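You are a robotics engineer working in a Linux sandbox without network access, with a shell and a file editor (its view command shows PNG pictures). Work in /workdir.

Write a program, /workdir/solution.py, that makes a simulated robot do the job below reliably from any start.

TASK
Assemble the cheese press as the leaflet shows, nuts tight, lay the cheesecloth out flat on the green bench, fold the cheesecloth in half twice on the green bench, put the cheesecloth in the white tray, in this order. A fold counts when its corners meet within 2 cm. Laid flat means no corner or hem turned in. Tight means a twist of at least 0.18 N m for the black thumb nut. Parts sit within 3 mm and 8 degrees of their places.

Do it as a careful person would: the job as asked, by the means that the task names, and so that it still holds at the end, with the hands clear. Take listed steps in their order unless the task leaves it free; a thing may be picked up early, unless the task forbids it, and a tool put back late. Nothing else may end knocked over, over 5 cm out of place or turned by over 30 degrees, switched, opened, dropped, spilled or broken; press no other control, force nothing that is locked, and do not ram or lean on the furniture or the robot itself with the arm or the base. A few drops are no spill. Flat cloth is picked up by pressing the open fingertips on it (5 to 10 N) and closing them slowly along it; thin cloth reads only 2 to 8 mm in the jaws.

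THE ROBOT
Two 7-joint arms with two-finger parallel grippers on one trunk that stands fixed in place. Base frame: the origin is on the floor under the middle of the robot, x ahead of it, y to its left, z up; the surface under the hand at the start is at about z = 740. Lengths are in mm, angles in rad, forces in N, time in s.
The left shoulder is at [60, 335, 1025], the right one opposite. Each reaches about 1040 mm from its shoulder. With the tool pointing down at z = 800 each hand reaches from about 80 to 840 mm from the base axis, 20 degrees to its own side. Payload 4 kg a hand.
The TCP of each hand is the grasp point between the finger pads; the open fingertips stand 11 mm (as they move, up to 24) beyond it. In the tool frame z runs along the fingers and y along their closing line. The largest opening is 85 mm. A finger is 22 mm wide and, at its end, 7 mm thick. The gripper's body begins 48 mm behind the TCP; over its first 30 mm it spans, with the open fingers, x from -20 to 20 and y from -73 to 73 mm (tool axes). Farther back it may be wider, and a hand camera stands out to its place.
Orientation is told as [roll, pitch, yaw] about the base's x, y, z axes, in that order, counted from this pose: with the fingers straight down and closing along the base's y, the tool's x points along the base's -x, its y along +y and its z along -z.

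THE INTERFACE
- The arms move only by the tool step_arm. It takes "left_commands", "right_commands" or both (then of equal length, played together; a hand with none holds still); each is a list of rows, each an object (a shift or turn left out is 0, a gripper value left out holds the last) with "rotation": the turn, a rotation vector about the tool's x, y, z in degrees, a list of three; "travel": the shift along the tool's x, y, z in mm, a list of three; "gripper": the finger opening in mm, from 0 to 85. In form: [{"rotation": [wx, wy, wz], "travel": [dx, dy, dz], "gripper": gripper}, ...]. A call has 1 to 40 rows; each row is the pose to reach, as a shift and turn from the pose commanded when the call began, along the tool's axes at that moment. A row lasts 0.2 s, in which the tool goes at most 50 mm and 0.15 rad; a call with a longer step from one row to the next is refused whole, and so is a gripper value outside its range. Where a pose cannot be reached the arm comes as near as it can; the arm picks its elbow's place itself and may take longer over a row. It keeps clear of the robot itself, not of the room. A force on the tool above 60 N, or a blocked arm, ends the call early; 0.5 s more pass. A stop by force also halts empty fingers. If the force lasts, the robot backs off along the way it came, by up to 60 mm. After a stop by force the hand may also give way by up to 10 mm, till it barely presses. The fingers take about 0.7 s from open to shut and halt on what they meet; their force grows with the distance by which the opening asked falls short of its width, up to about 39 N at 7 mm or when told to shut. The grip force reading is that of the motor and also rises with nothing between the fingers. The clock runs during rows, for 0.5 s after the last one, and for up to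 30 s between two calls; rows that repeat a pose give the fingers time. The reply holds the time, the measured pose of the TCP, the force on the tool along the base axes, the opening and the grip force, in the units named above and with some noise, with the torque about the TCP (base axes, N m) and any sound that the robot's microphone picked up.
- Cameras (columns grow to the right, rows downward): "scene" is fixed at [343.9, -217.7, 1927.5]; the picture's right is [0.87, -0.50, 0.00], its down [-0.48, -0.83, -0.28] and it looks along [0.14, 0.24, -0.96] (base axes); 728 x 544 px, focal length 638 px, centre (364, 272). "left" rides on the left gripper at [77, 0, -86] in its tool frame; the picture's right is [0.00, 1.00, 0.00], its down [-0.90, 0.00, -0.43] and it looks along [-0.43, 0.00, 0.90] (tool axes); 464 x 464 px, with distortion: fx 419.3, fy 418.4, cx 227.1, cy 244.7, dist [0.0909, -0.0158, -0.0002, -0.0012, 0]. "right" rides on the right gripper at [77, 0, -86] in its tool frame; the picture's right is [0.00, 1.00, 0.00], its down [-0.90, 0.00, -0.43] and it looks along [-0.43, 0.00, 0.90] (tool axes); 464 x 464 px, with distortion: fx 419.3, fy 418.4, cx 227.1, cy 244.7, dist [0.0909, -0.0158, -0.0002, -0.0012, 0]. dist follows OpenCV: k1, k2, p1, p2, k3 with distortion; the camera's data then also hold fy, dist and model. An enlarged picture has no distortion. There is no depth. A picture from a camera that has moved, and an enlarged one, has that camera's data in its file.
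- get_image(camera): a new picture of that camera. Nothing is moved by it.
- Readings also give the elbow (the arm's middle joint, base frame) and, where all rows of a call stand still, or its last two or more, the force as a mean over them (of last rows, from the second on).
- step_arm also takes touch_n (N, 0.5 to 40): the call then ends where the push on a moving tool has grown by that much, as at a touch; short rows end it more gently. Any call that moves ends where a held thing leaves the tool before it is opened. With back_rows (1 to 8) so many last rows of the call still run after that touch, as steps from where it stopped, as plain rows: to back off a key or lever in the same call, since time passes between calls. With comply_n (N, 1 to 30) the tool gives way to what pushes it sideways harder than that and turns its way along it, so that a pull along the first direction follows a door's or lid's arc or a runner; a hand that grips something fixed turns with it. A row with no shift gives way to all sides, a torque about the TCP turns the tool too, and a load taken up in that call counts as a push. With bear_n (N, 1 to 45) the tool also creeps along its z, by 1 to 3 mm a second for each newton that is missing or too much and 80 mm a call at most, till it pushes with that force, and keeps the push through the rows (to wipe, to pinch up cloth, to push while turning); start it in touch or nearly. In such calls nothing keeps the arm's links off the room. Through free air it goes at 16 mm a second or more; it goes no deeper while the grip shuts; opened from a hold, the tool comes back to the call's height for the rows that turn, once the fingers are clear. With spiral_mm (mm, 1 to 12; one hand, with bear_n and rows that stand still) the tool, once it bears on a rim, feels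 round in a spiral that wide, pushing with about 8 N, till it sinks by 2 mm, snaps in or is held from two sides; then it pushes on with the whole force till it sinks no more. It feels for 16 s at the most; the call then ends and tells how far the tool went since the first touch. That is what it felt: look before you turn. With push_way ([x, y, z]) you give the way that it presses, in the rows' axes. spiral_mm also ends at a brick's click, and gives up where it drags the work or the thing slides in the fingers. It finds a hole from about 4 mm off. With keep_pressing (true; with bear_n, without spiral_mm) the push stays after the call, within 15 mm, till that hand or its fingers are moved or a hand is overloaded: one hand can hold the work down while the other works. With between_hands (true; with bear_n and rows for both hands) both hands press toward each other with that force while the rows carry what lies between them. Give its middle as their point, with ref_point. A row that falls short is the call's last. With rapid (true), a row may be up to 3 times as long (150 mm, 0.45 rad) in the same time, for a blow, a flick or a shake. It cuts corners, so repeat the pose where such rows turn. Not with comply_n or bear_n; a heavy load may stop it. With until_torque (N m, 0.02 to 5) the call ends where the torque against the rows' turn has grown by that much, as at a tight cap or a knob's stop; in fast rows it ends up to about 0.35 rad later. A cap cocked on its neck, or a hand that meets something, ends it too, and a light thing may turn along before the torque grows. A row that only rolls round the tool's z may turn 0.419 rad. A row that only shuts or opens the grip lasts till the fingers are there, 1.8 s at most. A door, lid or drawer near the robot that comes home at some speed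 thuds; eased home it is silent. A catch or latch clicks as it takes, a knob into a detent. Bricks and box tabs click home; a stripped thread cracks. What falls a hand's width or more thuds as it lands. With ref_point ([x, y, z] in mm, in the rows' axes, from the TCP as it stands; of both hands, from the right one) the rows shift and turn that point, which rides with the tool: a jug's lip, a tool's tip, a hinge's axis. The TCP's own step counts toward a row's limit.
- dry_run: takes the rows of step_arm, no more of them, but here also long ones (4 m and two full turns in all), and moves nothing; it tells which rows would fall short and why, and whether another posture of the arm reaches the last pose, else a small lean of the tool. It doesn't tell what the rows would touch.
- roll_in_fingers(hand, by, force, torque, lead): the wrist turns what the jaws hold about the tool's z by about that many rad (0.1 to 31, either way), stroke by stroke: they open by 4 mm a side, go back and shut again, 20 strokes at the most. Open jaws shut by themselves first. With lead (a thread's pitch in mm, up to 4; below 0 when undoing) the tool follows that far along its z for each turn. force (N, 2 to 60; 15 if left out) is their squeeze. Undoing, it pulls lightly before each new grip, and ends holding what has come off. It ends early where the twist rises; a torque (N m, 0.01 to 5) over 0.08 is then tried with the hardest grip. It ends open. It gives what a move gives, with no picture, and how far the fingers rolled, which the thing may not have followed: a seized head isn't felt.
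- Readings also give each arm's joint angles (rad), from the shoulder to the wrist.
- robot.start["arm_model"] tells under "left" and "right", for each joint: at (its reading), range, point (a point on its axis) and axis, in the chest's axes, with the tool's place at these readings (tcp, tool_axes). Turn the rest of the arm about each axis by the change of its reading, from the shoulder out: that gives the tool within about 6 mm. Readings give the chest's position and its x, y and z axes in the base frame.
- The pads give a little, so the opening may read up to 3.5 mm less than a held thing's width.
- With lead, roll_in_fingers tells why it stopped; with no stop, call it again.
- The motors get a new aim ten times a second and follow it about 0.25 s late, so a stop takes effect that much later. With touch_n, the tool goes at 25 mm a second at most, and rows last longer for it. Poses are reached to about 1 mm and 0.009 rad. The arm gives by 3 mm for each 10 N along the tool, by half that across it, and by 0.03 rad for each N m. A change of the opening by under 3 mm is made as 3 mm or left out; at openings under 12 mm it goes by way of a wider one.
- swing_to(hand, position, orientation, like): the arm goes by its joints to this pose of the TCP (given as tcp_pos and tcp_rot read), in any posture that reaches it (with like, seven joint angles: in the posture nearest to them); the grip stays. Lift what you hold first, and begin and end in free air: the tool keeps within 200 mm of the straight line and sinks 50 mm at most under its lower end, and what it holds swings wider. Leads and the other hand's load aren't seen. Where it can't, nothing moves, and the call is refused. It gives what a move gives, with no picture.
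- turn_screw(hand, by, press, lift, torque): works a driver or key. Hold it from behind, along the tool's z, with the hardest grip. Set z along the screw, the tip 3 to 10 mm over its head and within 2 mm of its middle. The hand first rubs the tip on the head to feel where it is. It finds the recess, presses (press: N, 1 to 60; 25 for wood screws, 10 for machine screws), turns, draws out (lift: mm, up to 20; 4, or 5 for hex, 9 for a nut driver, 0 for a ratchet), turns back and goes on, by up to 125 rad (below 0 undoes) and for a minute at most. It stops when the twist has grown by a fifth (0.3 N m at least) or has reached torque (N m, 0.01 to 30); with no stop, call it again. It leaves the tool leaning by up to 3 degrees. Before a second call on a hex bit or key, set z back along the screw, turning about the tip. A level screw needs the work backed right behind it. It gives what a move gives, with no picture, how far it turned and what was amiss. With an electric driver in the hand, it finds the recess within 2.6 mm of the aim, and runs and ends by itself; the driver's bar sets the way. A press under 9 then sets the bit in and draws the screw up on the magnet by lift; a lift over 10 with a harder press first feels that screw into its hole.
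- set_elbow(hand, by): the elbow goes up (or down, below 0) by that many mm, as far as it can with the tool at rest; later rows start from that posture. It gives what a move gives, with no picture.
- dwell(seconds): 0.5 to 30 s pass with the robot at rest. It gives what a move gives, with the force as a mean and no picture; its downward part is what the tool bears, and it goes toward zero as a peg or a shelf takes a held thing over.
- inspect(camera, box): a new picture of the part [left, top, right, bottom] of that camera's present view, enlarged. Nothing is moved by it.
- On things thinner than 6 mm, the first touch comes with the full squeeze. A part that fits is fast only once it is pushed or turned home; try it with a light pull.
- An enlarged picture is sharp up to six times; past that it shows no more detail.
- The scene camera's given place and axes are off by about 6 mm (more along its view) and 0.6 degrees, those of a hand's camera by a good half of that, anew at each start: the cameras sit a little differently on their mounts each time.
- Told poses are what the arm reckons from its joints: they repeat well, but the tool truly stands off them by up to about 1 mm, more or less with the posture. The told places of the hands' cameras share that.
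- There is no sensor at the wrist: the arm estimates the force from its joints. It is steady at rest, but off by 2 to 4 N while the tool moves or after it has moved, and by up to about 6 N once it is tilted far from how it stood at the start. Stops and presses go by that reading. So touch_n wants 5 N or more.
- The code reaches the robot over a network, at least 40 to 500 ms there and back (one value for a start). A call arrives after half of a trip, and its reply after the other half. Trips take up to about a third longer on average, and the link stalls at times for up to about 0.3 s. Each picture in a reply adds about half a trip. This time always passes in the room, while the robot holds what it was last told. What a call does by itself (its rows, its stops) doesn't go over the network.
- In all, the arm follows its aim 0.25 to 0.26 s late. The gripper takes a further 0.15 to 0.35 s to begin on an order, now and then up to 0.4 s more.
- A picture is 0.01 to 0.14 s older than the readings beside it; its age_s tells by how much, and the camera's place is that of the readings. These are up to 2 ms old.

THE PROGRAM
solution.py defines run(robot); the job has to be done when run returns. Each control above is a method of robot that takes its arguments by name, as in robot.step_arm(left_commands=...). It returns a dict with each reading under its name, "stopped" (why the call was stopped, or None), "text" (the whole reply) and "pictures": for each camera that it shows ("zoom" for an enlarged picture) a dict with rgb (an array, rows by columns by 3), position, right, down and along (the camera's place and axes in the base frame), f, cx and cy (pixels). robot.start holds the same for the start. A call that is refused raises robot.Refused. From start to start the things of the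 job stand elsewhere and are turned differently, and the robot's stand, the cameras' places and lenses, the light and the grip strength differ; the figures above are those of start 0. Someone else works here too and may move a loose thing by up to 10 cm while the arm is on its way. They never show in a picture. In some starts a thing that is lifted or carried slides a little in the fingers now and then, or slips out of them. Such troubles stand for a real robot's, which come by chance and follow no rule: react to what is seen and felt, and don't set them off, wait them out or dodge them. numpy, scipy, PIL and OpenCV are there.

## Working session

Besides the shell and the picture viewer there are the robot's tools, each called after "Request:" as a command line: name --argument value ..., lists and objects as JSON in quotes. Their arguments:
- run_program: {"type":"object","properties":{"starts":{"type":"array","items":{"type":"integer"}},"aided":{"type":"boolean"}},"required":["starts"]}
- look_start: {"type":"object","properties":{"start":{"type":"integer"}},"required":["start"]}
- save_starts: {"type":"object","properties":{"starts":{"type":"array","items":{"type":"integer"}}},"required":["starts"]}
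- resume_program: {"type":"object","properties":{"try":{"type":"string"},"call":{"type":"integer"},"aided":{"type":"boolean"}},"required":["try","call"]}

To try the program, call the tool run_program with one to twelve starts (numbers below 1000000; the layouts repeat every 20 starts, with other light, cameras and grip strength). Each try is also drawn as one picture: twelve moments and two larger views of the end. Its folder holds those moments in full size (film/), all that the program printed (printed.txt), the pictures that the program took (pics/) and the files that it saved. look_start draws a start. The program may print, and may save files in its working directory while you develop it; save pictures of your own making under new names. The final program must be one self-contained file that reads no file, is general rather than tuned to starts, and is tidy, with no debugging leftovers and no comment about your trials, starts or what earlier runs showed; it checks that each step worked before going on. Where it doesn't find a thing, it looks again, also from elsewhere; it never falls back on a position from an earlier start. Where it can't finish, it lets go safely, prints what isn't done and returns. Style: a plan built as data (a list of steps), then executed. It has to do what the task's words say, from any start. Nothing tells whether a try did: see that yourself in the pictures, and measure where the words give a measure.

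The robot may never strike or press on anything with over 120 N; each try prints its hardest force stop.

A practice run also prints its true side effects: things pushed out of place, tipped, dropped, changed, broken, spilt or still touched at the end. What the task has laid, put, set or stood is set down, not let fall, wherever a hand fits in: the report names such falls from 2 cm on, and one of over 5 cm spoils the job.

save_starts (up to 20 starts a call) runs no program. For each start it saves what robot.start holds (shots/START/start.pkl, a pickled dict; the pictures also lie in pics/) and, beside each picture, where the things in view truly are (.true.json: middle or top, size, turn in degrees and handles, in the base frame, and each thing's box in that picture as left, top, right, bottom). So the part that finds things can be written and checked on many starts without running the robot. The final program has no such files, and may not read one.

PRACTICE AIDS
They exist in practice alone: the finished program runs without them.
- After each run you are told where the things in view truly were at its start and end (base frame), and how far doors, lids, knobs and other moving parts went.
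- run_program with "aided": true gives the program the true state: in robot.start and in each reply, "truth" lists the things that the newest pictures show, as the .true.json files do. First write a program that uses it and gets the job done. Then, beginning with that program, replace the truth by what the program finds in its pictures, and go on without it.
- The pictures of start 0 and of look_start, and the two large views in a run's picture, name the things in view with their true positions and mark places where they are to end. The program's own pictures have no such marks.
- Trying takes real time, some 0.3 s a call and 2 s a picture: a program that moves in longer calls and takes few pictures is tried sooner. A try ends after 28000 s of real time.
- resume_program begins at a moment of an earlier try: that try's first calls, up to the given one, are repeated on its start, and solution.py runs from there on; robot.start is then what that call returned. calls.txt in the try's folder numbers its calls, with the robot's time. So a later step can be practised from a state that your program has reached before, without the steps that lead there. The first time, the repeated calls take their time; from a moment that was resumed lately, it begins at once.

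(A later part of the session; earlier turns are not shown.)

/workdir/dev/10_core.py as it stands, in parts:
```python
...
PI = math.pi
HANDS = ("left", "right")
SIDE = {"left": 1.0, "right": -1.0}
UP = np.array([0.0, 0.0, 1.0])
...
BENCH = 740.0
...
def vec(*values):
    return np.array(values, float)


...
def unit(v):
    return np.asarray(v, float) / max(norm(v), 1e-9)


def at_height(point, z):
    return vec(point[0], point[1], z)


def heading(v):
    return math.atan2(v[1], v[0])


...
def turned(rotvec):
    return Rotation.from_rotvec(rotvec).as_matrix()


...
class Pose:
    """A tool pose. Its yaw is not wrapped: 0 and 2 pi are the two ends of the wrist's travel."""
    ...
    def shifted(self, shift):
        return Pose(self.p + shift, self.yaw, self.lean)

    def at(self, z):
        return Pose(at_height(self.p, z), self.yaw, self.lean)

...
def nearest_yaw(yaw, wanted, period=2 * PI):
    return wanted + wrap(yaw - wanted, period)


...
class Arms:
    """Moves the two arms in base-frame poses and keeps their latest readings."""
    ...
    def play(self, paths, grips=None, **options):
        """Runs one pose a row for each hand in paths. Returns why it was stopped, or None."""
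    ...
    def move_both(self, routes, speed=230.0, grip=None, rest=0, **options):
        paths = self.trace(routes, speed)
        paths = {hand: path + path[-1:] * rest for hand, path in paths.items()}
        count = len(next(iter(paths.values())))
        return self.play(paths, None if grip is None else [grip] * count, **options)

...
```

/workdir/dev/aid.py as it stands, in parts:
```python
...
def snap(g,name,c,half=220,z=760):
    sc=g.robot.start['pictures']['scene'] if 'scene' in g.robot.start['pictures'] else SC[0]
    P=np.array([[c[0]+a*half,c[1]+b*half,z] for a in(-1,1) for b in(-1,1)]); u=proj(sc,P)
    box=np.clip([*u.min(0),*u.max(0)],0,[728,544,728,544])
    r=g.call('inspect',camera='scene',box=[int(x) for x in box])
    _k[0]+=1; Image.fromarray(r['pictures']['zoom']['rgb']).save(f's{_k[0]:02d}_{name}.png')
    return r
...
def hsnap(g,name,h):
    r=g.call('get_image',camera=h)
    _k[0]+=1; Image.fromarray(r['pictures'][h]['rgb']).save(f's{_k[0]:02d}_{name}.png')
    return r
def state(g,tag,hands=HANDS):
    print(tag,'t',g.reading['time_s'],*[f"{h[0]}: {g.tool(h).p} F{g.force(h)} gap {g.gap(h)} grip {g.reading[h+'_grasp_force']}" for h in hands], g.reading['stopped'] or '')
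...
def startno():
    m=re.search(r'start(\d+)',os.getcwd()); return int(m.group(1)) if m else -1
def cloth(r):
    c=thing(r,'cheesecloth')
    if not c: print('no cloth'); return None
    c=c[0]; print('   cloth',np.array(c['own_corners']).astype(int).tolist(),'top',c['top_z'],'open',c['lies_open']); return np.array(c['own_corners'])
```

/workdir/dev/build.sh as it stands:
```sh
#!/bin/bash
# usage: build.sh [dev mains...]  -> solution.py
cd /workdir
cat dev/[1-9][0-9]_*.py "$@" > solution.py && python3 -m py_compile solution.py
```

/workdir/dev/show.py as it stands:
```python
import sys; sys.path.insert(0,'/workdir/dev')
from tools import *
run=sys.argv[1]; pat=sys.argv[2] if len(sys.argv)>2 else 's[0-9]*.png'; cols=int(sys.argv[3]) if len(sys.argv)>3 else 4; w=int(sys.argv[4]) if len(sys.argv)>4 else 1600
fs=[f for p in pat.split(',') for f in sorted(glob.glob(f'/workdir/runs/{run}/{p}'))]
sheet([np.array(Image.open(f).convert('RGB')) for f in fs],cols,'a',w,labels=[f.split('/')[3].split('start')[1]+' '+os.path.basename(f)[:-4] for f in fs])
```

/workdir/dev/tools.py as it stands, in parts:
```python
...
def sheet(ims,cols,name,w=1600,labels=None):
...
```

View /workdir/v/a.png

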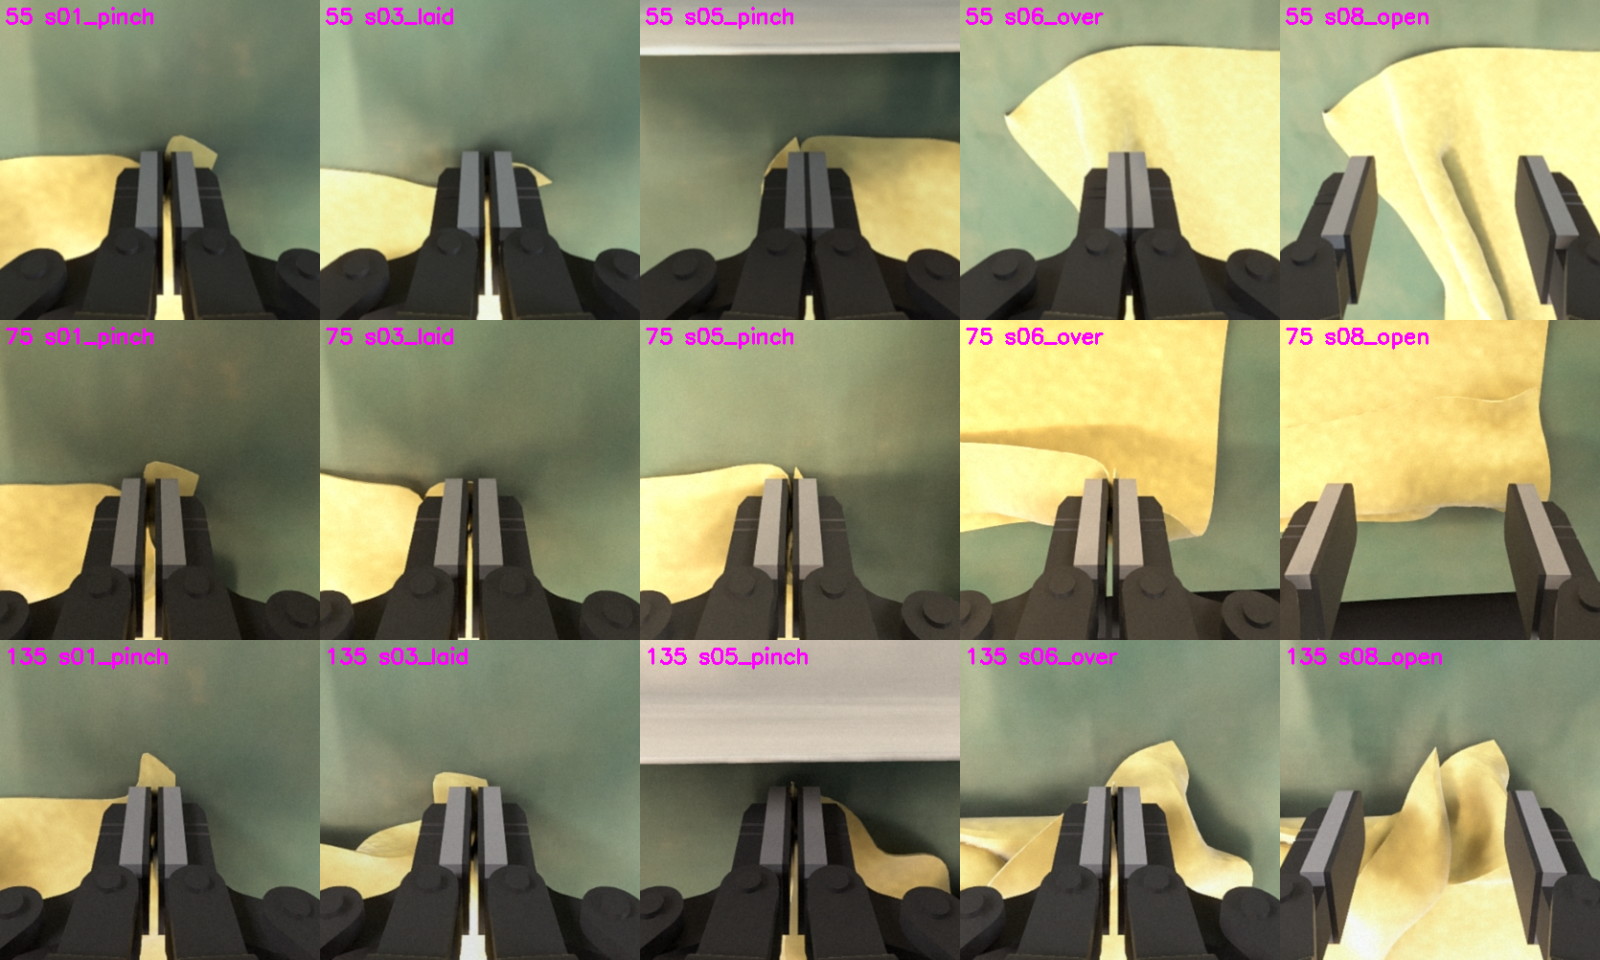

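```bash
cd /workdir; cat >> dev/aid.py <<'EOF'
import builtins
_log=open('log.txt','a')
def print(*a,**k):
    builtins.print(*a,file=_log,**k); _log.flush()
_call=Arms.call
def _logged(self,name,**k):
    try: r=_call(self,name,**k)
    except Trouble as e:
        print('  !!',e); raise
    self.ncall=getattr(self,'ncall',0)+1
    if 'left_tcp_pos' in r:
        extra=[l for l in r['text'].split('\n') if not re.match(r'(left_|right_|chest|time_s|(left|right) joints allow)',l)]
        extra=[l.split('; the commanded')[0] for l in extra]
        if extra: print(f'  #{self.ncall} {name}:',' | '.join(extra)[:400])
        if any('short' in l for l in extra): print('     q',np.array(r['left_joint angles']).round(2).tolist(),np.array(r['right_joint angles']).round(2).tolist())
    return r
Arms.call=_logged
EOF
cat > dev/main_c3.py <<'EOF'
def tip(gap): return float(np.interp(gap,[0,20,40,60,85],[24.3,23.8,22.2,18.8,11]))
def pinch(g,spots,opening,pin=True):
    z=BENCH+tip(opening)
    g.move_both({h:[p.at(830),p.at(z+8),p.at(z+4),p.at(z+1)] for h,(p,d) in spots.items()},grip=opening)
    g.play({h:[p.at(z+1)]*4 for h,(p,d) in spots.items()},bear_n=7)
    gaps=list(np.linspace(opening,14,5)[1:])+[0,0,0,0]
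    g.play({h:[g.aim[h].shifted(d*(opening-w)/2*pin) for w in gaps] for h,(p,d) in spots.items()},gaps,bear_n=7); state(g,'shut')
def park(g):
    g.move_both({h:[g.aim[h].at(900),Pose(vec(300,480*SIDE[h],1050),g.aim[h].yaw)] for h in HANDS})
def run(robot):
    g=Arms(robot); n=startno(); v=(n//20-1)%7
    opening,out,hem,rel0,rel,over=[(38,5,4,2,8,0),(38,5,4,20,20,0),(38,5,9,2,8,15),(38,5,9,35,30,10),(44,7,4,-1,8,10),(38,-2,4,10,15,5),(32,5,0,10,15,5)][v]
    print('variant',opening,out,hem,rel0,rel,over)
    K=cloth(robot.start); mid=vec(440,35,760)
    def spot(h,corner,d,s):
        yaw=nearest_yaw(heading(d),PI,PI); return Pose(corner+d*hem+s*(out+opening/2),yaw),s
    nl,nr=K[2],K[3]
    e=unit(at_height(nl-nr,0)); f=vec(e[1],-e[0],0)
    S={'left':spot('left',nl,turned(UP*.2)@f,turned(UP*.2)@-e),'right':spot('right',nr,f,e)}
    g.move_both({h:[S[h][0].at(1000)] for h in HANDS})
    pinch(g,S,opening); hsnap(g,'pinch','right')
    W=310-2*(out+opening)
    def line(x,z,w=W,lean=0): return {h:Pose(vec(x,35+SIDE[h]*w/2,z),PI,vec(0,lean,0)) for h in HANDS}
    def route(*L): return {h:[l[h] for l in L] for h in HANDS}
    g.move_both({h:[g.aim[h].at(800)] for h in HANDS},speed=100)
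    g.move_both(route(line(330,900,W-10),line(480,1095),line(650,1095)),speed=200,rest=1); state(g,'hang'); cloth(snap(g,'hang',mid,300))
    g.move_both(route(line(650,1060),line(380,810),line(330,775+max(rel0-10,0)),line(290,765+max(rel0,2))),speed=150,rest=1); state(g,'laid'); hsnap(g,'laid','right')
    if rel0<0:
        gaps=[0,0,0,14,22,30,38,44,50,50,50]
        g.play({h:[g.aim[h].shifted(vec(0,SIDE[h]*w/2,0)) for w in gaps] for h in HANDS},gaps,bear_n=4)
    else:
        gaps=[14,25,35,45,55,55]
        g.play({h:[g.aim[h].shifted(vec(0,SIDE[h]*w/2,0)) for w in gaps] for h in HANDS},gaps)
    park(g); K=cloth(snap(g,'flat',mid,220))
    fr,fl,nl,nr=K
    e=unit(at_height(fl-fr,0)); d=unit(at_height(nl+nr-fl-fr,0))
    S={'left':spot('left',fl,d,-e),'right':spot('right',fr,d,e)}
    g.move_both({h:[S[h][0].at(950)] for h in HANDS})
    pinch(g,S,opening); hsnap(g,'pinch','right')
    A={h:g.aim[h] for h in HANDS}; goal={'left':nl,'right':nr}; src={'left':fl,'right':fr}
    R={}; shift=(nl+nr-fl-fr)/2
    for h in HANDS:
        a=A[h].p; b=a+shift+d*(over-2*hem); R[h]=[]
        for s in np.linspace(0,1,13)[1:]:
            t=(1-math.cos(s*PI))/2; P=a+(b-a)*t; P[2]=BENCH+24+110*math.sin(s*PI)+rel*t
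            R[h].append(Pose(P,A[h].yaw))
    g.move_both(R,speed=130,rest=1); state(g,'over'); print([R[h][-1].p for h in HANDS]); hsnap(g,'over','right'); cloth(snap(g,'over',mid,220))
    gaps=[14,25,35,45,55,55]
    g.play({h:[g.aim[h].shifted(e*SIDE[h]*w/2) for w in gaps] for h in HANDS},gaps); hsnap(g,'open','right')
    park(g); K=cloth(snap(g,'fold1',mid,220)); print('miss',(K[0]-K[3])[:2],(K[1]-K[2])[:2])
EOF
dev/build.sh dev/aid.py dev/main_c3.py
```

```text
(no output)
```

Request:
run_program --starts '[35,55,75,95,115,135,155]' --aided true

```text
start 35: the program ran to its end; ended at 53 s after 25 calls; force stops 0; side effects: none; picture: runs/008_start35/film.png
truly, at the start (base frame, mm): cheese press base middle [602.0, 333.0, 810.0], turned 13.0 degrees; cheese hoop middle [368.0, 473.0, 775.0], turned 126.0 degrees; wooden follower middle [390.0, 350.0, 784.0], turned -90.0 degrees; press bar middle [280.0, 410.0, 766.0], turned -90.0 degrees; black thumb nut middle [455.0, 239.0, 753.0], turned 79.0 degrees; black thumb nut middle [401.0, 242.0, 757.0], turned 103.0 degrees; cheesecloth middle [404.0, 48.0, 749.0], its own corners [[528.0, -50.0, 741.0], [552.0, 120.0, 741.0], [261.0, 140.0, 741.0], [279.0, -79.0, 741.0]], 58% lying open; green bench top [613.0, -70.0, 740.0], turned -90.0 degrees; cloth tray top [527.0, -281.0, 744.0], turned -94.0 degrees; white tray middle [527.0, -281.0, 755.0], turned -94.0 degrees; press parts board middle [350.0, 375.0, 748.0], turned -90.0 degrees; cheese press leaflet middle [881.0, 36.0, 873.0], turned -95.0 degrees
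truly, at the end (base frame, mm): cheese press base middle [602.0, 333.0, 810.0], turned 13.0 degrees; cheese hoop middle [368.0, 473.0, 775.0], turned 126.0 degrees; wooden follower middle [390.0, 350.0, 784.0], turned -90.0 degrees; press bar middle [280.0, 410.0, 766.0], turned -90.0 degrees; black thumb nut middle [455.0, 239.0, 753.0], turned 79.0 degrees; black thumb nut middle [401.0, 242.0, 757.0], turned 103.0 degrees; cheesecloth middle [371.0, 34.0, 746.0], its own corners [[529.0, -11.0, 741.0], [299.0, 150.0, 743.0], [303.0, 189.0, 745.0], [270.0, -116.0, 741.0]], 56% lying open; green bench top [613.0, -70.0, 740.0], turned -90.0 degrees; cloth tray top [532.0, -246.0, 744.0], turned -94.0 degrees; press parts board middle [350.0, 375.0, 748.0], turned -90.0 degrees; brown shorts middle [611.0, -532.0, 772.0], its own corners (two of the hem, then the upper outer ends) [[568.0, -493.0, 741.0], [588.0, -600.0, 741.0], [616.0, -611.0, 763.0], [525.0, -500.0, 741.0]], the middle of its top edge [624.0, -612.0, 791.0], 21% lying open; white tray middle [532.0, -246.0, 755.0], turned -94.0 degrees

start 55: the program ran to its end; ended at 60 s after 25 calls; force stops 0; side effects: none; picture: runs/008_start55/film.png
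truly, at the start (base frame, mm): cheese press base middle [602.0, 333.0, 810.0], turned 13.0 degrees; cheese hoop middle [368.0, 473.0, 775.0], turned 126.0 degrees; wooden follower middle [390.0, 350.0, 784.0], turned -90.0 degrees; press bar middle [280.0, 410.0, 766.0], turned -90.0 degrees; black thumb nut middle [455.0, 240.0, 753.0], turned 79.0 degrees; black thumb nut middle [401.0, 242.0, 757.0], turned 103.0 degrees; cheesecloth middle [404.0, 48.0, 749.0], its own corners [[528.0, -50.0, 741.0], [552.0, 120.0, 741.0], [261.0, 140.0, 741.0], [279.0, -79.0, 741.0]], 58% lying open; green bench top [613.0, -70.0, 740.0], turned -90.0 degrees; cloth tray top [527.0, -281.0, 744.0], turned -94.0 degrees; white tray middle [527.0, -281.0, 755.0], turned -94.0 degrees; press parts board middle [350.0, 375.0, 748.0], turned -90.0 degrees
truly, at the end (base frame, mm): cheese press base middle [602.0, 333.0, 810.0], turned 13.0 degrees; cheese hoop middle [368.0, 473.0, 775.0], turned 126.0 degrees; wooden follower middle [390.0, 350.0, 784.0], turned -90.0 degrees; press bar middle [280.0, 410.0, 766.0], turned -90.0 degrees; black thumb nut middle [455.0, 240.0, 753.0], turned 79.0 degrees; black thumb nut middle [401.0, 242.0, 757.0], turned 103.0 degrees; cheesecloth middle [384.0, 44.0, 746.0], its own corners [[550.0, 6.0, 741.0], [305.0, 168.0, 746.0], [336.0, 195.0, 741.0], [279.0, -110.0, 741.0]], 56% lying open; green bench top [613.0, -70.0, 740.0], turned -90.0 degrees; cloth tray top [537.0, -241.0, 744.0], turned -93.0 degrees; press parts board middle [350.0, 375.0, 748.0], turned -90.0 degrees; brown shorts middle [611.0, -532.0, 772.0], its own corners (two of the hem, then the upper outer ends) [[568.0, -493.0, 741.0], [588.0, -599.0, 741.0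], [616.0, -611.0, 763.0], [525.0, -500.0, 741.0]], the middle of its top edge [625.0, -612.0, 791.0], 21% lying open

start 75: the program ran to its end; ended at 47 s after 25 calls; force stops 0; side effects: none; picture: runs/008_start75/film.png
truly, at the start (base frame, mm): cheese press base middle [602.0, 333.0, 810.0], turned 13.0 degrees; cheese hoop middle [368.0, 473.0, 775.0], turned 126.0 degrees; wooden follower middle [390.0, 350.0, 784.0], turned -90.0 degrees; press bar middle [280.0, 410.0, 766.0], turned -90.0 degrees; black thumb nut middle [455.0, 239.0, 753.0], turned 79.0 degrees; black thumb nut middle [401.0, 242.0, 757.0], turned 103.0 degrees; cheesecloth middle [404.0, 48.0, 749.0], its own corners [[528.0, -50.0, 741.0], [552.0, 120.0, 741.0], [261.0, 140.0, 741.0], [279.0, -79.0, 741.0]], 58% lying open; green bench top [613.0, -70.0, 740.0], turned -90.0 degrees; cloth tray top [527.0, -281.0, 744.0], turned -94.0 degrees; press parts board middle [350.0, 375.0, 748.0], turned -90.0 degrees; white tray middle [527.0, -281.0, 755.0], turned -94.0 degrees
truly, at the end (base frame, mm): cheese press base middle [602.0, 333.0, 810.0], turned 13.0 degrees; cheese hoop middle [368.0, 473.0, 775.0], turned 126.0 degrees; wooden follower middle [390.0, 350.0, 784.0], turned -90.0 degrees; press bar middle [280.0, 410.0, 766.0], turned -90.0 degrees; black thumb nut middle [455.0, 239.0, 753.0], turned 79.0 degrees; black thumb nut middle [401.0, 242.0, 757.0], turned 103.0 degrees; cheesecloth middle [476.0, -68.0, 749.0], its own corners [[493.0, -74.0, 743.0], [661.0, -45.0, 742.0], [560.0, -76.0, 747.0], [266.0, -79.0, 741.0]], 42% lying open; green bench top [613.0, -70.0, 740.0], turned -90.0 degrees; cloth tray top [527.0,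 -281.0, 744.0], turned -94.0 degrees; press parts board middle [350.0, 375.0, 748.0], turned -90.0 degrees; brown shorts middle [611.0, -532.0, 772.0], its own corners (two of the hem, then the upper outer ends) [[568.0, -493.0, 741.0], [588.0, -600.0, 741.0], [616.0, -611.0, 763.0], [525.0, -500.0, 741.0]], the middle of its top edge [624.0, -612.0, 791.0], 21% lying open; white tray middle [527.0, -281.0, 755.0], turned -94.0 degrees

start 95: the program ran to its end; ended at 57 s after 25 calls; force stops 0; side effects: none; picture: runs/008_start95/film.png
truly, at the start (base frame, mm): cheese press base middle [602.0, 333.0, 810.0], turned 13.0 degrees; cheese hoop middle [368.0, 473.0, 775.0], turned 126.0 degrees; wooden follower middle [390.0, 350.0, 784.0], turned -90.0 degrees; press bar middle [280.0, 410.0, 766.0], turned -90.0 degrees; black thumb nut middle [455.0, 240.0, 753.0], turned 79.0 degrees; black thumb nut middle [401.0, 242.0, 757.0], turned 103.0 degrees; cheesecloth middle [404.0, 48.0, 749.0], its own corners [[528.0, -50.0, 741.0], [552.0, 120.0, 741.0], [261.0, 140.0, 741.0], [279.0, -79.0, 741.0]], 58% lying open; green bench top [613.0, -70.0, 740.0], turned -90.0 degrees; cloth tray top [527.0, -281.0, 744.0], turned -94.0 degrees; press parts board middle [350.0, 375.0, 748.0], turned -90.0 degrees; white tray middle [527.0, -281.0, 755.0], turned -94.0 degrees
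truly, at the end (base frame, mm): cheese press base middle [602.0, 333.0, 810.0], turned 13.0 degrees; cheese hoop middle [368.0, 473.0, 775.0], turned 126.0 degrees; wooden follower middle [390.0, 350.0, 784.0], turned -90.0 degrees; press bar middle [280.0, 410.0, 766.0], turned -90.0 degrees; black thumb nut middle [455.0, 240.0, 753.0], turned 79.0 degrees; black thumb nut middle [401.0, 242.0, 757.0], turned 103.0 degrees; cheesecloth middle [452.0, -79.0, 750.0], its own corners [[499.0, -78.0, 748.0], [646.0, -52.0, 741.0], [430.0, -77.0, 741.0], [252.0, -90.0, 741.0]], 45% lying open; green bench top [613.0, -70.0, 740.0], turned -90.0 degrees; cloth tray top [527.0, -281.0, 744.0], turned -94.0 degrees; brown shorts middle [611.0, -532.0, 772.0], its own corners (two of the hem, then the upper outer ends) [[568.0, -493.0, 741.0], [588.0, -599.0, 741.0], [616.0, -611.0, 763.0], [525.0, -500.0, 741.0]], the middle of its top edge [625.0, -612.0, 791.0], 21% lying open; white tray middle [527.0, -281.0, 755.0], turned -94.0 degrees; press parts board middle [350.0, 375.0, 748.0], turned -90.0 degrees

start 115: the program ran to its end; ended at 52 s after 25 calls; force stops 0; side effects: none; picture: runs/008_start115/film.png
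truly, at the start (base frame, mm): cheese press base middle [602.0, 333.0, 810.0], turned 13.0 degrees; cheese hoop middle [368.0, 473.0, 775.0], turned 126.0 degrees; wooden follower middle [390.0, 350.0, 784.0], turned -90.0 degrees; press bar middle [280.0, 410.0, 766.0], turned -90.0 degrees; black thumb nut middle [455.0, 240.0, 753.0], turned 79.0 degrees; black thumb nut middle [401.0, 242.0, 757.0], turned 103.0 degrees; cheesecloth middle [404.0, 48.0, 749.0], its own corners [[528.0, -50.0, 741.0], [552.0, 120.0, 741.0], [261.0, 140.0, 741.0], [279.0, -79.0, 741.0]], 58% lying open; green bench top [613.0, -70.0, 740.0], turned -90.0 degrees; cloth tray top [527.0, -281.0, 744.0], turned -94.0 degrees; press parts board middle [350.0, 375.0, 748.0], turned -90.0 degrees; white tray middle [527.0, -281.0, 755.0], turned -94.0 degrees
truly, at the end (base frame, mm): cheese press base middle [602.0, 333.0, 810.0], turned 13.0 degrees; cheese hoop middle [368.0, 473.0, 775.0], turned 126.0 degrees; wooden follower middle [390.0, 350.0, 784.0], turned -90.0 degrees; press bar middle [280.0, 410.0, 766.0], turned -90.0 degrees; black thumb nut middle [455.0, 240.0, 753.0], turned 79.0 degrees; black thumb nut middle [401.0, 242.0, 757.0], turned 103.0 degrees; cheesecloth middle [317.0, 39.0, 743.0], its own corners [[258.0, -102.0, 741.0], [302.0, 161.0, 746.0], [296.0, 195.0, 741.0], [263.0, -115.0, 744.0]], 47% lying open; green bench top [613.0, -70.0, 740.0], turned -90.0 degrees; cloth tray top [527.0, -281.0, 744.0], turned -94.0 degrees; press parts board middle [350.0, 375.0, 748.0], turned -90.0 degrees; brown shorts middle [611.0, -532.0, 772.0], its own corners (two of the hem, then the upper outer ends) [[568.0, -493.0, 741.0], [588.0, -599.0, 741.0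], [616.0, -611.0, 763.0], [525.0, -500.0, 741.0]], the middle of its top edge [625.0, -612.0, 791.0], 21% lying open; white tray middle [527.0, -281.0, 755.0], turned -94.0 degrees

start 135: the program ran to its end; ended at 52 s after 25 calls; force stops 0; side effects: none; picture: runs/008_start135/film.png
truly, at the start (base frame, mm): cheese press base middle [602.0, 333.0, 810.0], turned 13.0 degrees; cheese hoop middle [368.0, 473.0, 775.0], turned 126.0 degrees; wooden follower middle [390.0, 350.0, 784.0], turned -90.0 degrees; press bar middle [280.0, 410.0, 766.0], turned -90.0 degrees; black thumb nut middle [455.0, 239.0, 753.0], turned 79.0 degrees; black thumb nut middle [401.0, 242.0, 757.0], turned 103.0 degrees; cheesecloth middle [404.0, 48.0, 749.0], its own corners [[528.0, -50.0, 741.0], [552.0, 120.0, 741.0], [261.0, 140.0, 741.0], [279.0, -79.0, 741.0]], 58% lying open; green bench top [613.0, -70.0, 740.0], turned -90.0 degrees; cloth tray top [527.0, -281.0, 744.0], turned -94.0 degrees; press parts board middle [350.0, 375.0, 748.0], turned -90.0 degrees; white tray middle [527.0, -281.0, 755.0], turned -94.0 degrees
truly, at the end (base frame, mm): cheese press base middle [602.0, 333.0, 810.0], turned 13.0 degrees; cheese hoop middle [368.0, 473.0, 775.0], turned 126.0 degrees; wooden follower middle [390.0, 350.0, 784.0], turned -90.0 degrees; press bar middle [280.0, 410.0, 766.0], turned -90.0 degrees; black thumb nut middle [455.0, 239.0, 753.0], turned 79.0 degrees; black thumb nut middle [401.0, 242.0, 757.0], turned 103.0 degrees; cheesecloth middle [314.0, 38.0, 743.0], its own corners [[276.0, -107.0, 743.0], [300.0, 180.0, 744.0], [288.0, 191.0, 741.0], [272.0, -118.0, 741.0]], 47% lying open; green bench top [613.0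, -70.0, 740.0], turned -90.0 degrees; cloth tray top [527.0, -281.0, 744.0], turned -94.0 degrees; press parts board middle [350.0, 375.0, 748.0], turned -90.0 degrees; brown shorts middle [611.0, -532.0, 772.0], its own corners (two of the hem, then the upper outer ends) [[568.0, -493.0, 741.0], [588.0, -600.0, 741.0], [616.0, -611.0, 763.0], [525.0, -500.0, 741.0]], the middle of its top edge [624.0, -612.0, 791.0], 21% lying open; white tray middle [527.0, -281.0, 755.0], turned -94.0 degrees

start 155: the program ran to its end; ended at 51 s after 25 calls; force stops 0; side effects: none; picture: runs/008_start155/film.png
truly, at the start (base frame, mm): cheese press base middle [602.0, 333.0, 810.0], turned 13.0 degrees; cheese hoop middle [368.0, 473.0, 775.0], turned 126.0 degrees; wooden follower middle [390.0, 350.0, 784.0], turned -90.0 degrees; press bar middle [280.0, 410.0, 766.0], turned -90.0 degrees; black thumb nut middle [455.0, 239.0, 753.0], turned 79.0 degrees; black thumb nut middle [401.0, 242.0, 757.0], turned 103.0 degrees; cheesecloth middle [404.0, 48.0, 749.0], its own corners [[528.0, -50.0, 741.0], [552.0, 120.0, 741.0], [261.0, 140.0, 741.0], [279.0, -79.0, 741.0]], 58% lying open; green bench top [613.0, -70.0, 740.0], turned -90.0 degrees; cloth tray top [527.0, -281.0, 744.0], turned -94.0 degrees; press parts board middle [350.0, 375.0, 748.0], turned -90.0 degrees; white tray middle [527.0, -281.0, 755.0], turned -94.0 degrees
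truly, at the end (base frame, mm): cheese press base middle [602.0, 333.0, 810.0], turned 13.0 degrees; cheese hoop middle [368.0, 473.0, 775.0], turned 126.0 degrees; wooden follower middle [390.0, 350.0, 784.0], turned -90.0 degrees; press bar middle [280.0, 410.0, 766.0], turned -90.0 degrees; black thumb nut middle [455.0, 239.0, 753.0], turned 79.0 degrees; black thumb nut middle [401.0, 242.0, 757.0], turned 103.0 degrees; cheesecloth middle [307.0, 46.0, 744.0], its own corners [[258.0, -97.0, 744.0], [302.0, 211.0, 744.0], [288.0, 186.0, 741.0], [278.0, -117.0, 741.0]], 48% lying open; green bench top [613.0, -70.0, 740.0], turned -90.0 degrees; cloth tray top [527.0, -281.0, 744.0], turned -94.0 degrees; press parts board middle [350.0, 375.0, 748.0], turned -90.0 degrees; brown shorts middle [611.0, -532.0, 772.0], its own corners (two of the hem, then the upper outer ends) [[568.0, -493.0, 741.0], [588.0, -600.0, 741.0], [616.0, -611.0, 763.0], [525.0, -500.0, 741.0]], the middle of its top edge [624.0, -612.0, 791.0], 21% lying open; white tray middle [527.0, -281.0, 755.0], turned -94.0 degrees
```

```bash
cd /workdir; for n in 35 55 75 95 115 135 155; do grep -h "variant\|miss\|#\|  q\|^over" runs/008_start$n/log.txt | cut -c1-250; grep cloth runs/008_start$n/log.txt | sed -n '3p;5p'; done; python3 dev/show.py '008*' '*flat*,*fold1*' 5 1800
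```

```text
variant 38 5 4 2 8 0
  #7 step_arm: right hand out of reach, approached as far as the arm can: row 16 (row 16: joint 6 at its end (1 is at the shoulder); short by 14.0 mm and 0.0 rad)
     q [0.38, 0.88, 0.48, 0.36, -0.39, 1.94, -0.21] [0.41, 0.99, -0.02, 0.11, 0.01, 2.05, -0.41]
over t 45.0 l: [299.8 134.  769.3] F[ 0.7 -0.6  2. ] gap 1.2 grip 0.9 r: [251.  -89.1 770.7] F[-0.1 -0.4  1.3] gap 0.0 grip 16.1 
miss [259. 105.] [ -4. -39.]
   cloth [[549, -159, 741], [597, 147, 741], [285, 159, 741], [273, -115, 741]] top 768.0 open 0.88
   cloth [[529, -11, 741], [299, 150, 743], [303, 189, 745], [270, -116, 741]] top 771.0 open 0.56
variant 38 5 4 20 20 0
  #7 step_arm: right hand out of reach, approached as far as the arm can: row 16 (row 16: joint 6 at its end (1 is at the shoulder); short by 13.0 mm and 0.0 rad)
     q [0.37, 0.89, 0.45, 0.33, -0.37, 1.95, -0.22] [0.41, 0.99, -0.07, 0.1, 0.07, 2.05, -0.42]
  #9 step_arm: stopped in row 19 (left hand): the held thing left the tool
over t 50.2 l: [323.8 134.4 780.8] F[-0.4  1.2  1. ] gap 2.0 grip 4.4 r: [278.9 -69.3 782.7] F[0.  1.7 1.6] gap 0.0 grip 17.1 
miss [271. 116.] [-31. -27.]
   cloth [[563, -163, 741], [624, 123, 741], [315, 183, 741], [280, -116, 741]] top 755.0 open 0.95
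   cloth [[550, 6, 741], [305, 168, 746], [336, 195, 741], [279, -110, 741]] top 774.0 open 0.56
variant 38 5 9 2 8 15
  #7 step_arm: right hand out of reach, approached as far as the arm can: row 15 (row 15: joint 6 at its end (1 is at the shoulder); short by 14.0 mm and 0.0 rad)
     q [0.21, 0.92, -0.58, 0.33, 0.49, 1.94, -0.4] [0.42, 0.99, 0.23, 0.1, -0.22, 2.06, -0.39]
  #19 step_arm: stops so far: 1 | stopped in row 3 (left hand): the arm was blocked (hand on the other arm)
over t 39.1 l: [620.7 -45.9 777.4] F[-1.  -0.5  0.6] gap 1.6 grip 14.7 r: [500.1 -82.6 778.9] F[ 0.3 -0.9  1.8] gap 2.4 grip 7.7 stopped in row 3 (left hand): the arm was blocked (hand on the other arm); the commanded pose is now the measured one
  #22 step_arm: stops so far: 1
  #24 step_arm: stops so far: 1
miss [227.   5.] [101.  31.]
   cloth [[490, -85, 755], [663, -47, 741], [549, -85, 745], [254, -88, 741]] top 780.0 open 0.45
   cloth [[493, -74, 743], [661, -45, 742], [560, -76, 747], [266, -79, 741]] top 777.0 open 0.42
variant 38 5 9 35 30 10
  #7 step_arm: right hand out of reach, approached as far as the arm can: row 15 (row 15: joint 6 at its end (1 is at the shoulder); short by 13.0 mm and 0.0 rad)
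     q [0.2, 0.9, -0.6, 0.36, 0.49, 1.93, -0.42] [0.41, 1.0, -0.04, 0.07, 0.04, 2.07, -0.41]
  #19 step_arm: left hand out of reach, approached as far as the arm can: row 1 (row 1: the arm would meet the other arm; short by 3.0 mm and 0.0 rad)
     q [0.39, 1.14, -0.5, 0.93, 0.46, 1.15, -0.98] [0.59, 0.77, 0.11, 1.69, -0.14, 0.68, -0.3]
over t 46.5 l: [603.6 -36.2 773.9] F[10.  19.5  5.8] gap 0.0 grip 33.8 r: [484.5 -76.3 774.7] F[ -9.3 -24.6  -8.2] gap 1.6 grip 42.0 
miss [247.  12.] [216.  25.]
   cloth [[470, -68, 755], [644, -43, 741], [427, -81, 741], [255, -108, 741]] top 775.0 open 0.45
   cloth [[499, -78, 748], [646, -52, 741], [430, -77, 741], [252, -90, 741]] top 774.0 open 0.45
variant 44 7 4 -1 8 10
  #7 step_arm: right hand out of reach, approached as far as the arm can: row 15 (row 15: joint 6 at its end (1 is at the shoulder); short by 19.0 mm and 0.0 rad)
     q [0.26, 0.97, -0.74, 0.21, 0.67, 2.01, -0.41] [0.44, 0.99, 0.25, 0.1, -0.24, 2.06, -0.41]
over t 45.5 l: [284.5 139.7 768.6] F[-0.2  0.4  1.4] gap 1.9 grip 10.0 r: [259.7 -69.7 769.2] F[ 0.4 -0.5  0.8] gap 1.9 grip 28.8 
miss [-5. 13.] [  6. -34.]
   cloth [[563, -151, 741], [601, 158, 741], [290, 181, 741], [266, -111, 741]] top 752.0 open 0.95
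   cloth [[258, -102, 741], [302, 161, 746], [296, 195, 741], [263, -115, 744]] top 763.0 open 0.47
variant 38 -2 4 10 15 5
  #7 step_arm: right hand out of reach, approached as far as the arm can: row 16 (row 16: joint 6 at its end (1 is at the shoulder); short by 12.0 mm and 0.0 rad)
     q [0.36, 0.86, 0.4, 0.39, -0.32, 1.92, -0.21] [0.4, 1.0, 0.19, 0.08, -0.19, 2.07, -0.39]
over t 44.9 l: [287.1 157.7 777.9] F[-0.5 -0.6 -1. ] gap 2.0 grip 10.0 r: [259.  -81.9 778. ] F[ 1.2 -0.6  0. ] gap 2.0 grip 11.0 
miss [ 4. 11.] [ 12. -11.]
   cloth [[577, -140, 741], [599, 169, 741], [287, 180, 741], [273, -104, 741]] top 755.0 open 0.96
   cloth [[276, -107, 743], [300, 180, 744], [288, 191, 741], [272, -118, 741]] top 757.0 open 0.47
variant 32 5 0 10 15 5
  #7 step_arm: right hand out of reach, approached as far as the arm can: row 16 (row 16: joint 6 at its end (1 is at the shoulder); short by 10.0 mm and 0.0 rad)
     q [0.15, 0.91, -0.8, 0.38, 0.65, 1.94, -0.45] [0.4, 0.99, -0.11, 0.1, 0.1, 2.05, -0.41]
over t 44.7 l: [288.4 154.9 774.4] F[ 0.6  1.4 -0.4] gap 1.7 grip 23.2 r: [258.5 -80.2 773.8] F[-0.3 -0.9  1.2] gap 1.7 grip 23.6 
miss [-20.  20.] [14. 25.]
   cloth [[565, -140, 741], [591, 170, 741], [287, 180, 743], [280, -106, 741]] top 760.0 open 0.91
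   cloth [[258, -97, 744], [302, 211, 744], [288, 186, 741], [278, -117, 741]] top 767.0 open 0.48
```

View /workdir/v/a.png

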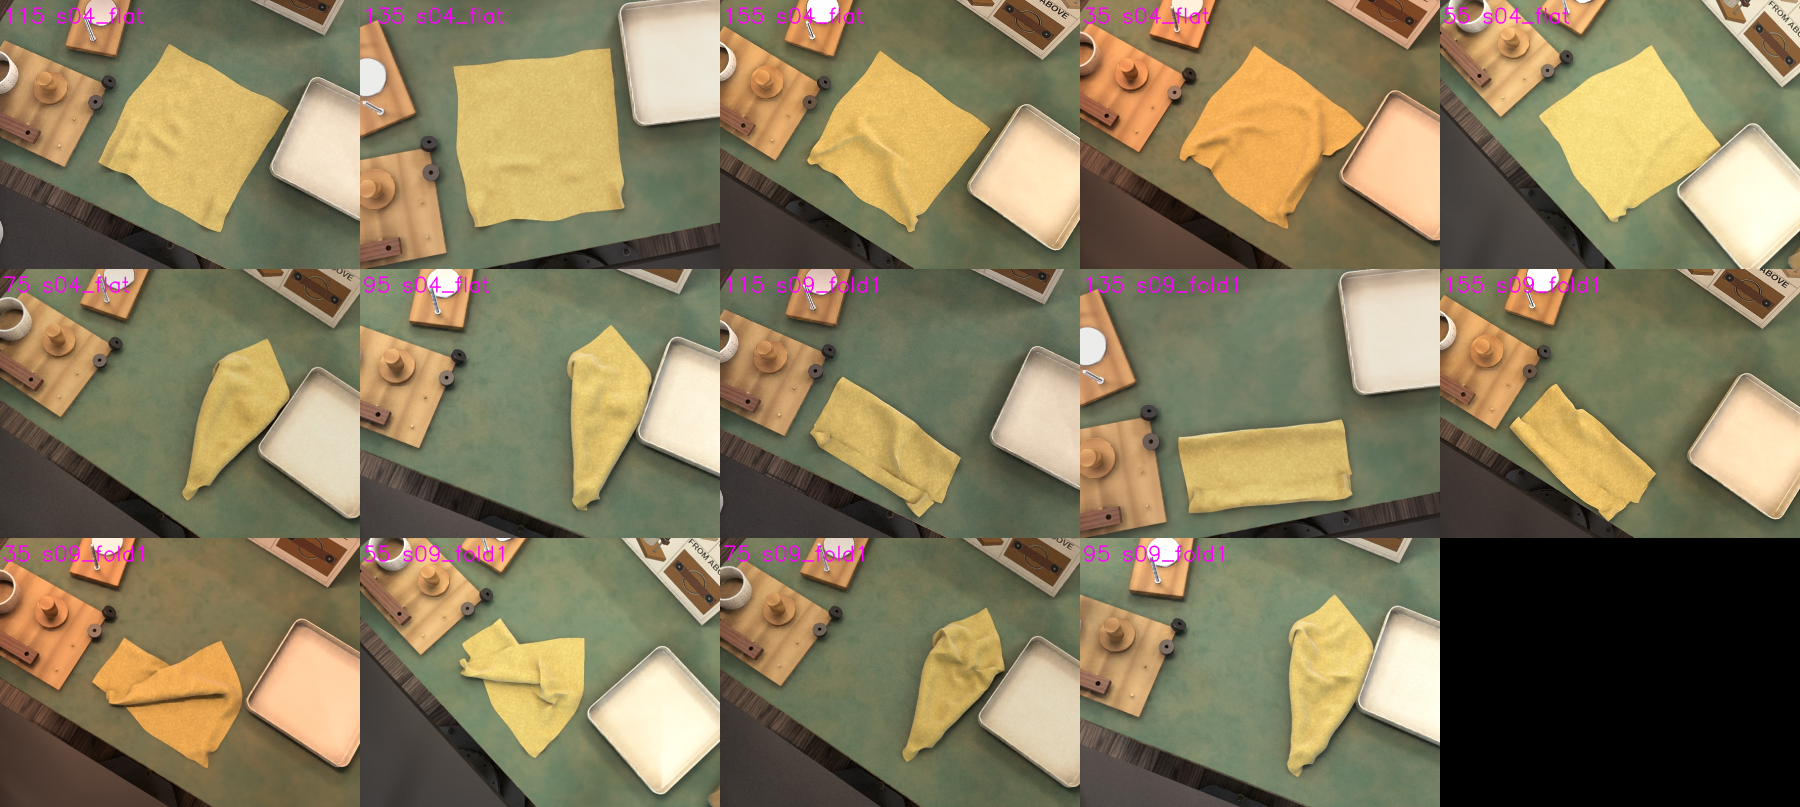

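```bash
cd /workdir; for n in 35 55 75 95 115 135 155; do grep -h "^shut\|^hang\|^laid" runs/008_start$n/log.txt | sed -E 's/F\[[^]]*\]//g' | cut -c1-150; echo; done; python3 - <<'EOF'
import sys; sys.path.insert(0,'dev')
from tools import *
ims=[];lab=[]
for n in (115,135,155):
    for f in ('s01_pinch','s03_laid','s05_pinch','s06_over','s08_open'):
        a=np.array(Image.open(f'runs/008_start{n}/{f}.png')); ims.append(a[130:400,65:399]); lab.append(f'{n} {f}')
sheet(ims,5,'a',1500,lab)
EOF
```

```text
shut t 11.2 l: [276.9  99.3 765. ]  gap 0.9 grip 22.2 r: [280.  -36.1 765.1]  gap 2.9 grip 3.3 
hang t 17.6 l: [ 650.6  148.1 1090.2]  gap 0.9 grip 22.2 r: [ 636.5  -75.2 1090. ]  gap 2.0 grip 22.7 
laid t 23.2 l: [289.8 147.4 765.7]  gap 0.9 grip 22.1 r: [275.9 -75.9 765.4]  gap 2.0 grip 22.7 
shut t 38.8 l: [587.8 107.1 765.2]  gap 2.3 grip 3.2 r: [ 538.3 -116.3  787.5]  gap 0.0 grip 17.0 

shut t 12.2 l: [276.8 100.4 765.8]  gap 0.8 grip 20.8 r: [280.5 -35.4 765.8]  gap 2.8 grip 3.5 
hang t 18.9 l: [ 650.8  146.  1092. ]  gap 0.8 grip 20.7 r: [ 635.6  -77.1 1093. ]  gap 2.4 grip 3.0 
laid t 24.6 l: [299.2 146.  782.6]  gap 0.0 grip 17.0 r: [285.1 -78.  782.9]  gap 2.4 grip 3.0 stopped in row 19 (left hand): the held thing left the 
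shut t 43.3 l: [613.2  82.  766.3]  gap 2.8 grip 5.7 r: [ 568.5 -122.6  764.5]  gap 46.0 grip 1.6 

shut t 11.3 l: [281.8 100.3 765.4]  gap 0.0 grip 1.5 r: [285.4 -35.1 765.5]  gap 1.6 grip 40.2 
hang t 16.5 l: [ 651.2  147.3 1088.9]  gap 0.0 grip 0.1 r: [ 636.7  -77.5 1092.1]  gap 1.6 grip 40.4 
laid t 21.7 l: [289.7 148.5 763.8]  gap 0.0 grip 0.0 r: [275.1 -77.  766.1]  gap 1.6 grip 41.2 
shut t 36.6 l: [623.5 -46.8 765.3]  gap 1.6 grip 15.2 r: [502.9 -82.  766.8]  gap 2.8 grip 10.5 

shut t 12.7 l: [282.1 100.5 765. ]  gap 0.0 grip 26.2 r: [285.2 -34.5 765.4]  gap 1.9 grip 41.8 
hang t 19.3 l: [ 649.4  146.6 1090.8]  gap 0.0 grip 26.1 r: [ 637.4  -77.9 1090.8]  gap 1.9 grip 41.6 
laid t 25.4 l: [288.9 147.4 796.5]  gap 0.0 grip 26.7 r: [276.4 -78.3 797. ]  gap 1.9 grip 42.2 
shut t 44.4 l: [605.6 -36.2 765.6]  gap 0.0 grip 33.6 r: [486.1 -74.7 766.6]  gap 1.6 grip 42.2 

shut t 11.3 l: [279.2  93.4 765.4]  gap 1.9 grip 28.6 r: [279.4 -30.7 765.1]  gap 2.4 grip 7.7 
hang t 16.6 l: [ 652.   134.3 1091.2]  gap 1.9 grip 28.6 r: [ 631.   -65.4 1092.6]  gap 2.4 grip 7.3 
laid t 22.0 l: [290.  137.9 765.6]  gap 1.9 grip 28.5 r: [270.7 -66.2 765.2]  gap 2.4 grip 7.1 
shut t 39.7 l: [591.5 107.  765.2]  gap 1.9 grip 10.3 r: [ 566.8 -101.1  765.2]  gap 2.9 grip 3.3 

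shut t 11.7 l: [275.2 106.2 765. ]  gap 2.0 grip 35.4 r: [280.4 -42.7 765. ]  gap 2.7 grip 6.8 
hang t 17.6 l: [ 651.2  154.5 1091. ]  gap 2.0 grip 35.9 r: [ 640.9  -84.5 1089.3]  gap 2.4 grip 4.7 
laid t 23.2 l: [290.1 154.1 771.7]  gap 1.5 grip 36.4 r: [279.  -84.2 771.4]  gap 2.4 grip 4.2 
shut t 38.7 l: [593.9 133.9 764.8]  gap 2.0 grip 10.1 r: [ 565.  -105.5  764.9]  gap 2.0 grip 11.1 

shut t 12.0 l: [270.6 105.  765. ]  gap 2.1 grip 23.5 r: [276.2 -42.6 765.1]  gap 3.6 grip 3.5 
hang t 18.2 l: [ 649.3  155.  1092.7]  gap 1.7 grip 24.0 r: [ 639.1  -82.2 1092.2]  gap 1.7 grip 23.3 
laid t 23.4 l: [289.9 152.7 772.6]  gap 1.7 grip 23.8 r: [279.9 -82.5 771.8]  gap 1.7 grip 23.9 
shut t 38.1 l: [588.9 134.9 765. ]  gap 1.7 grip 23.5 r: [ 559.6 -103.7  765.2]  gap 1.7 grip 23.9 
```

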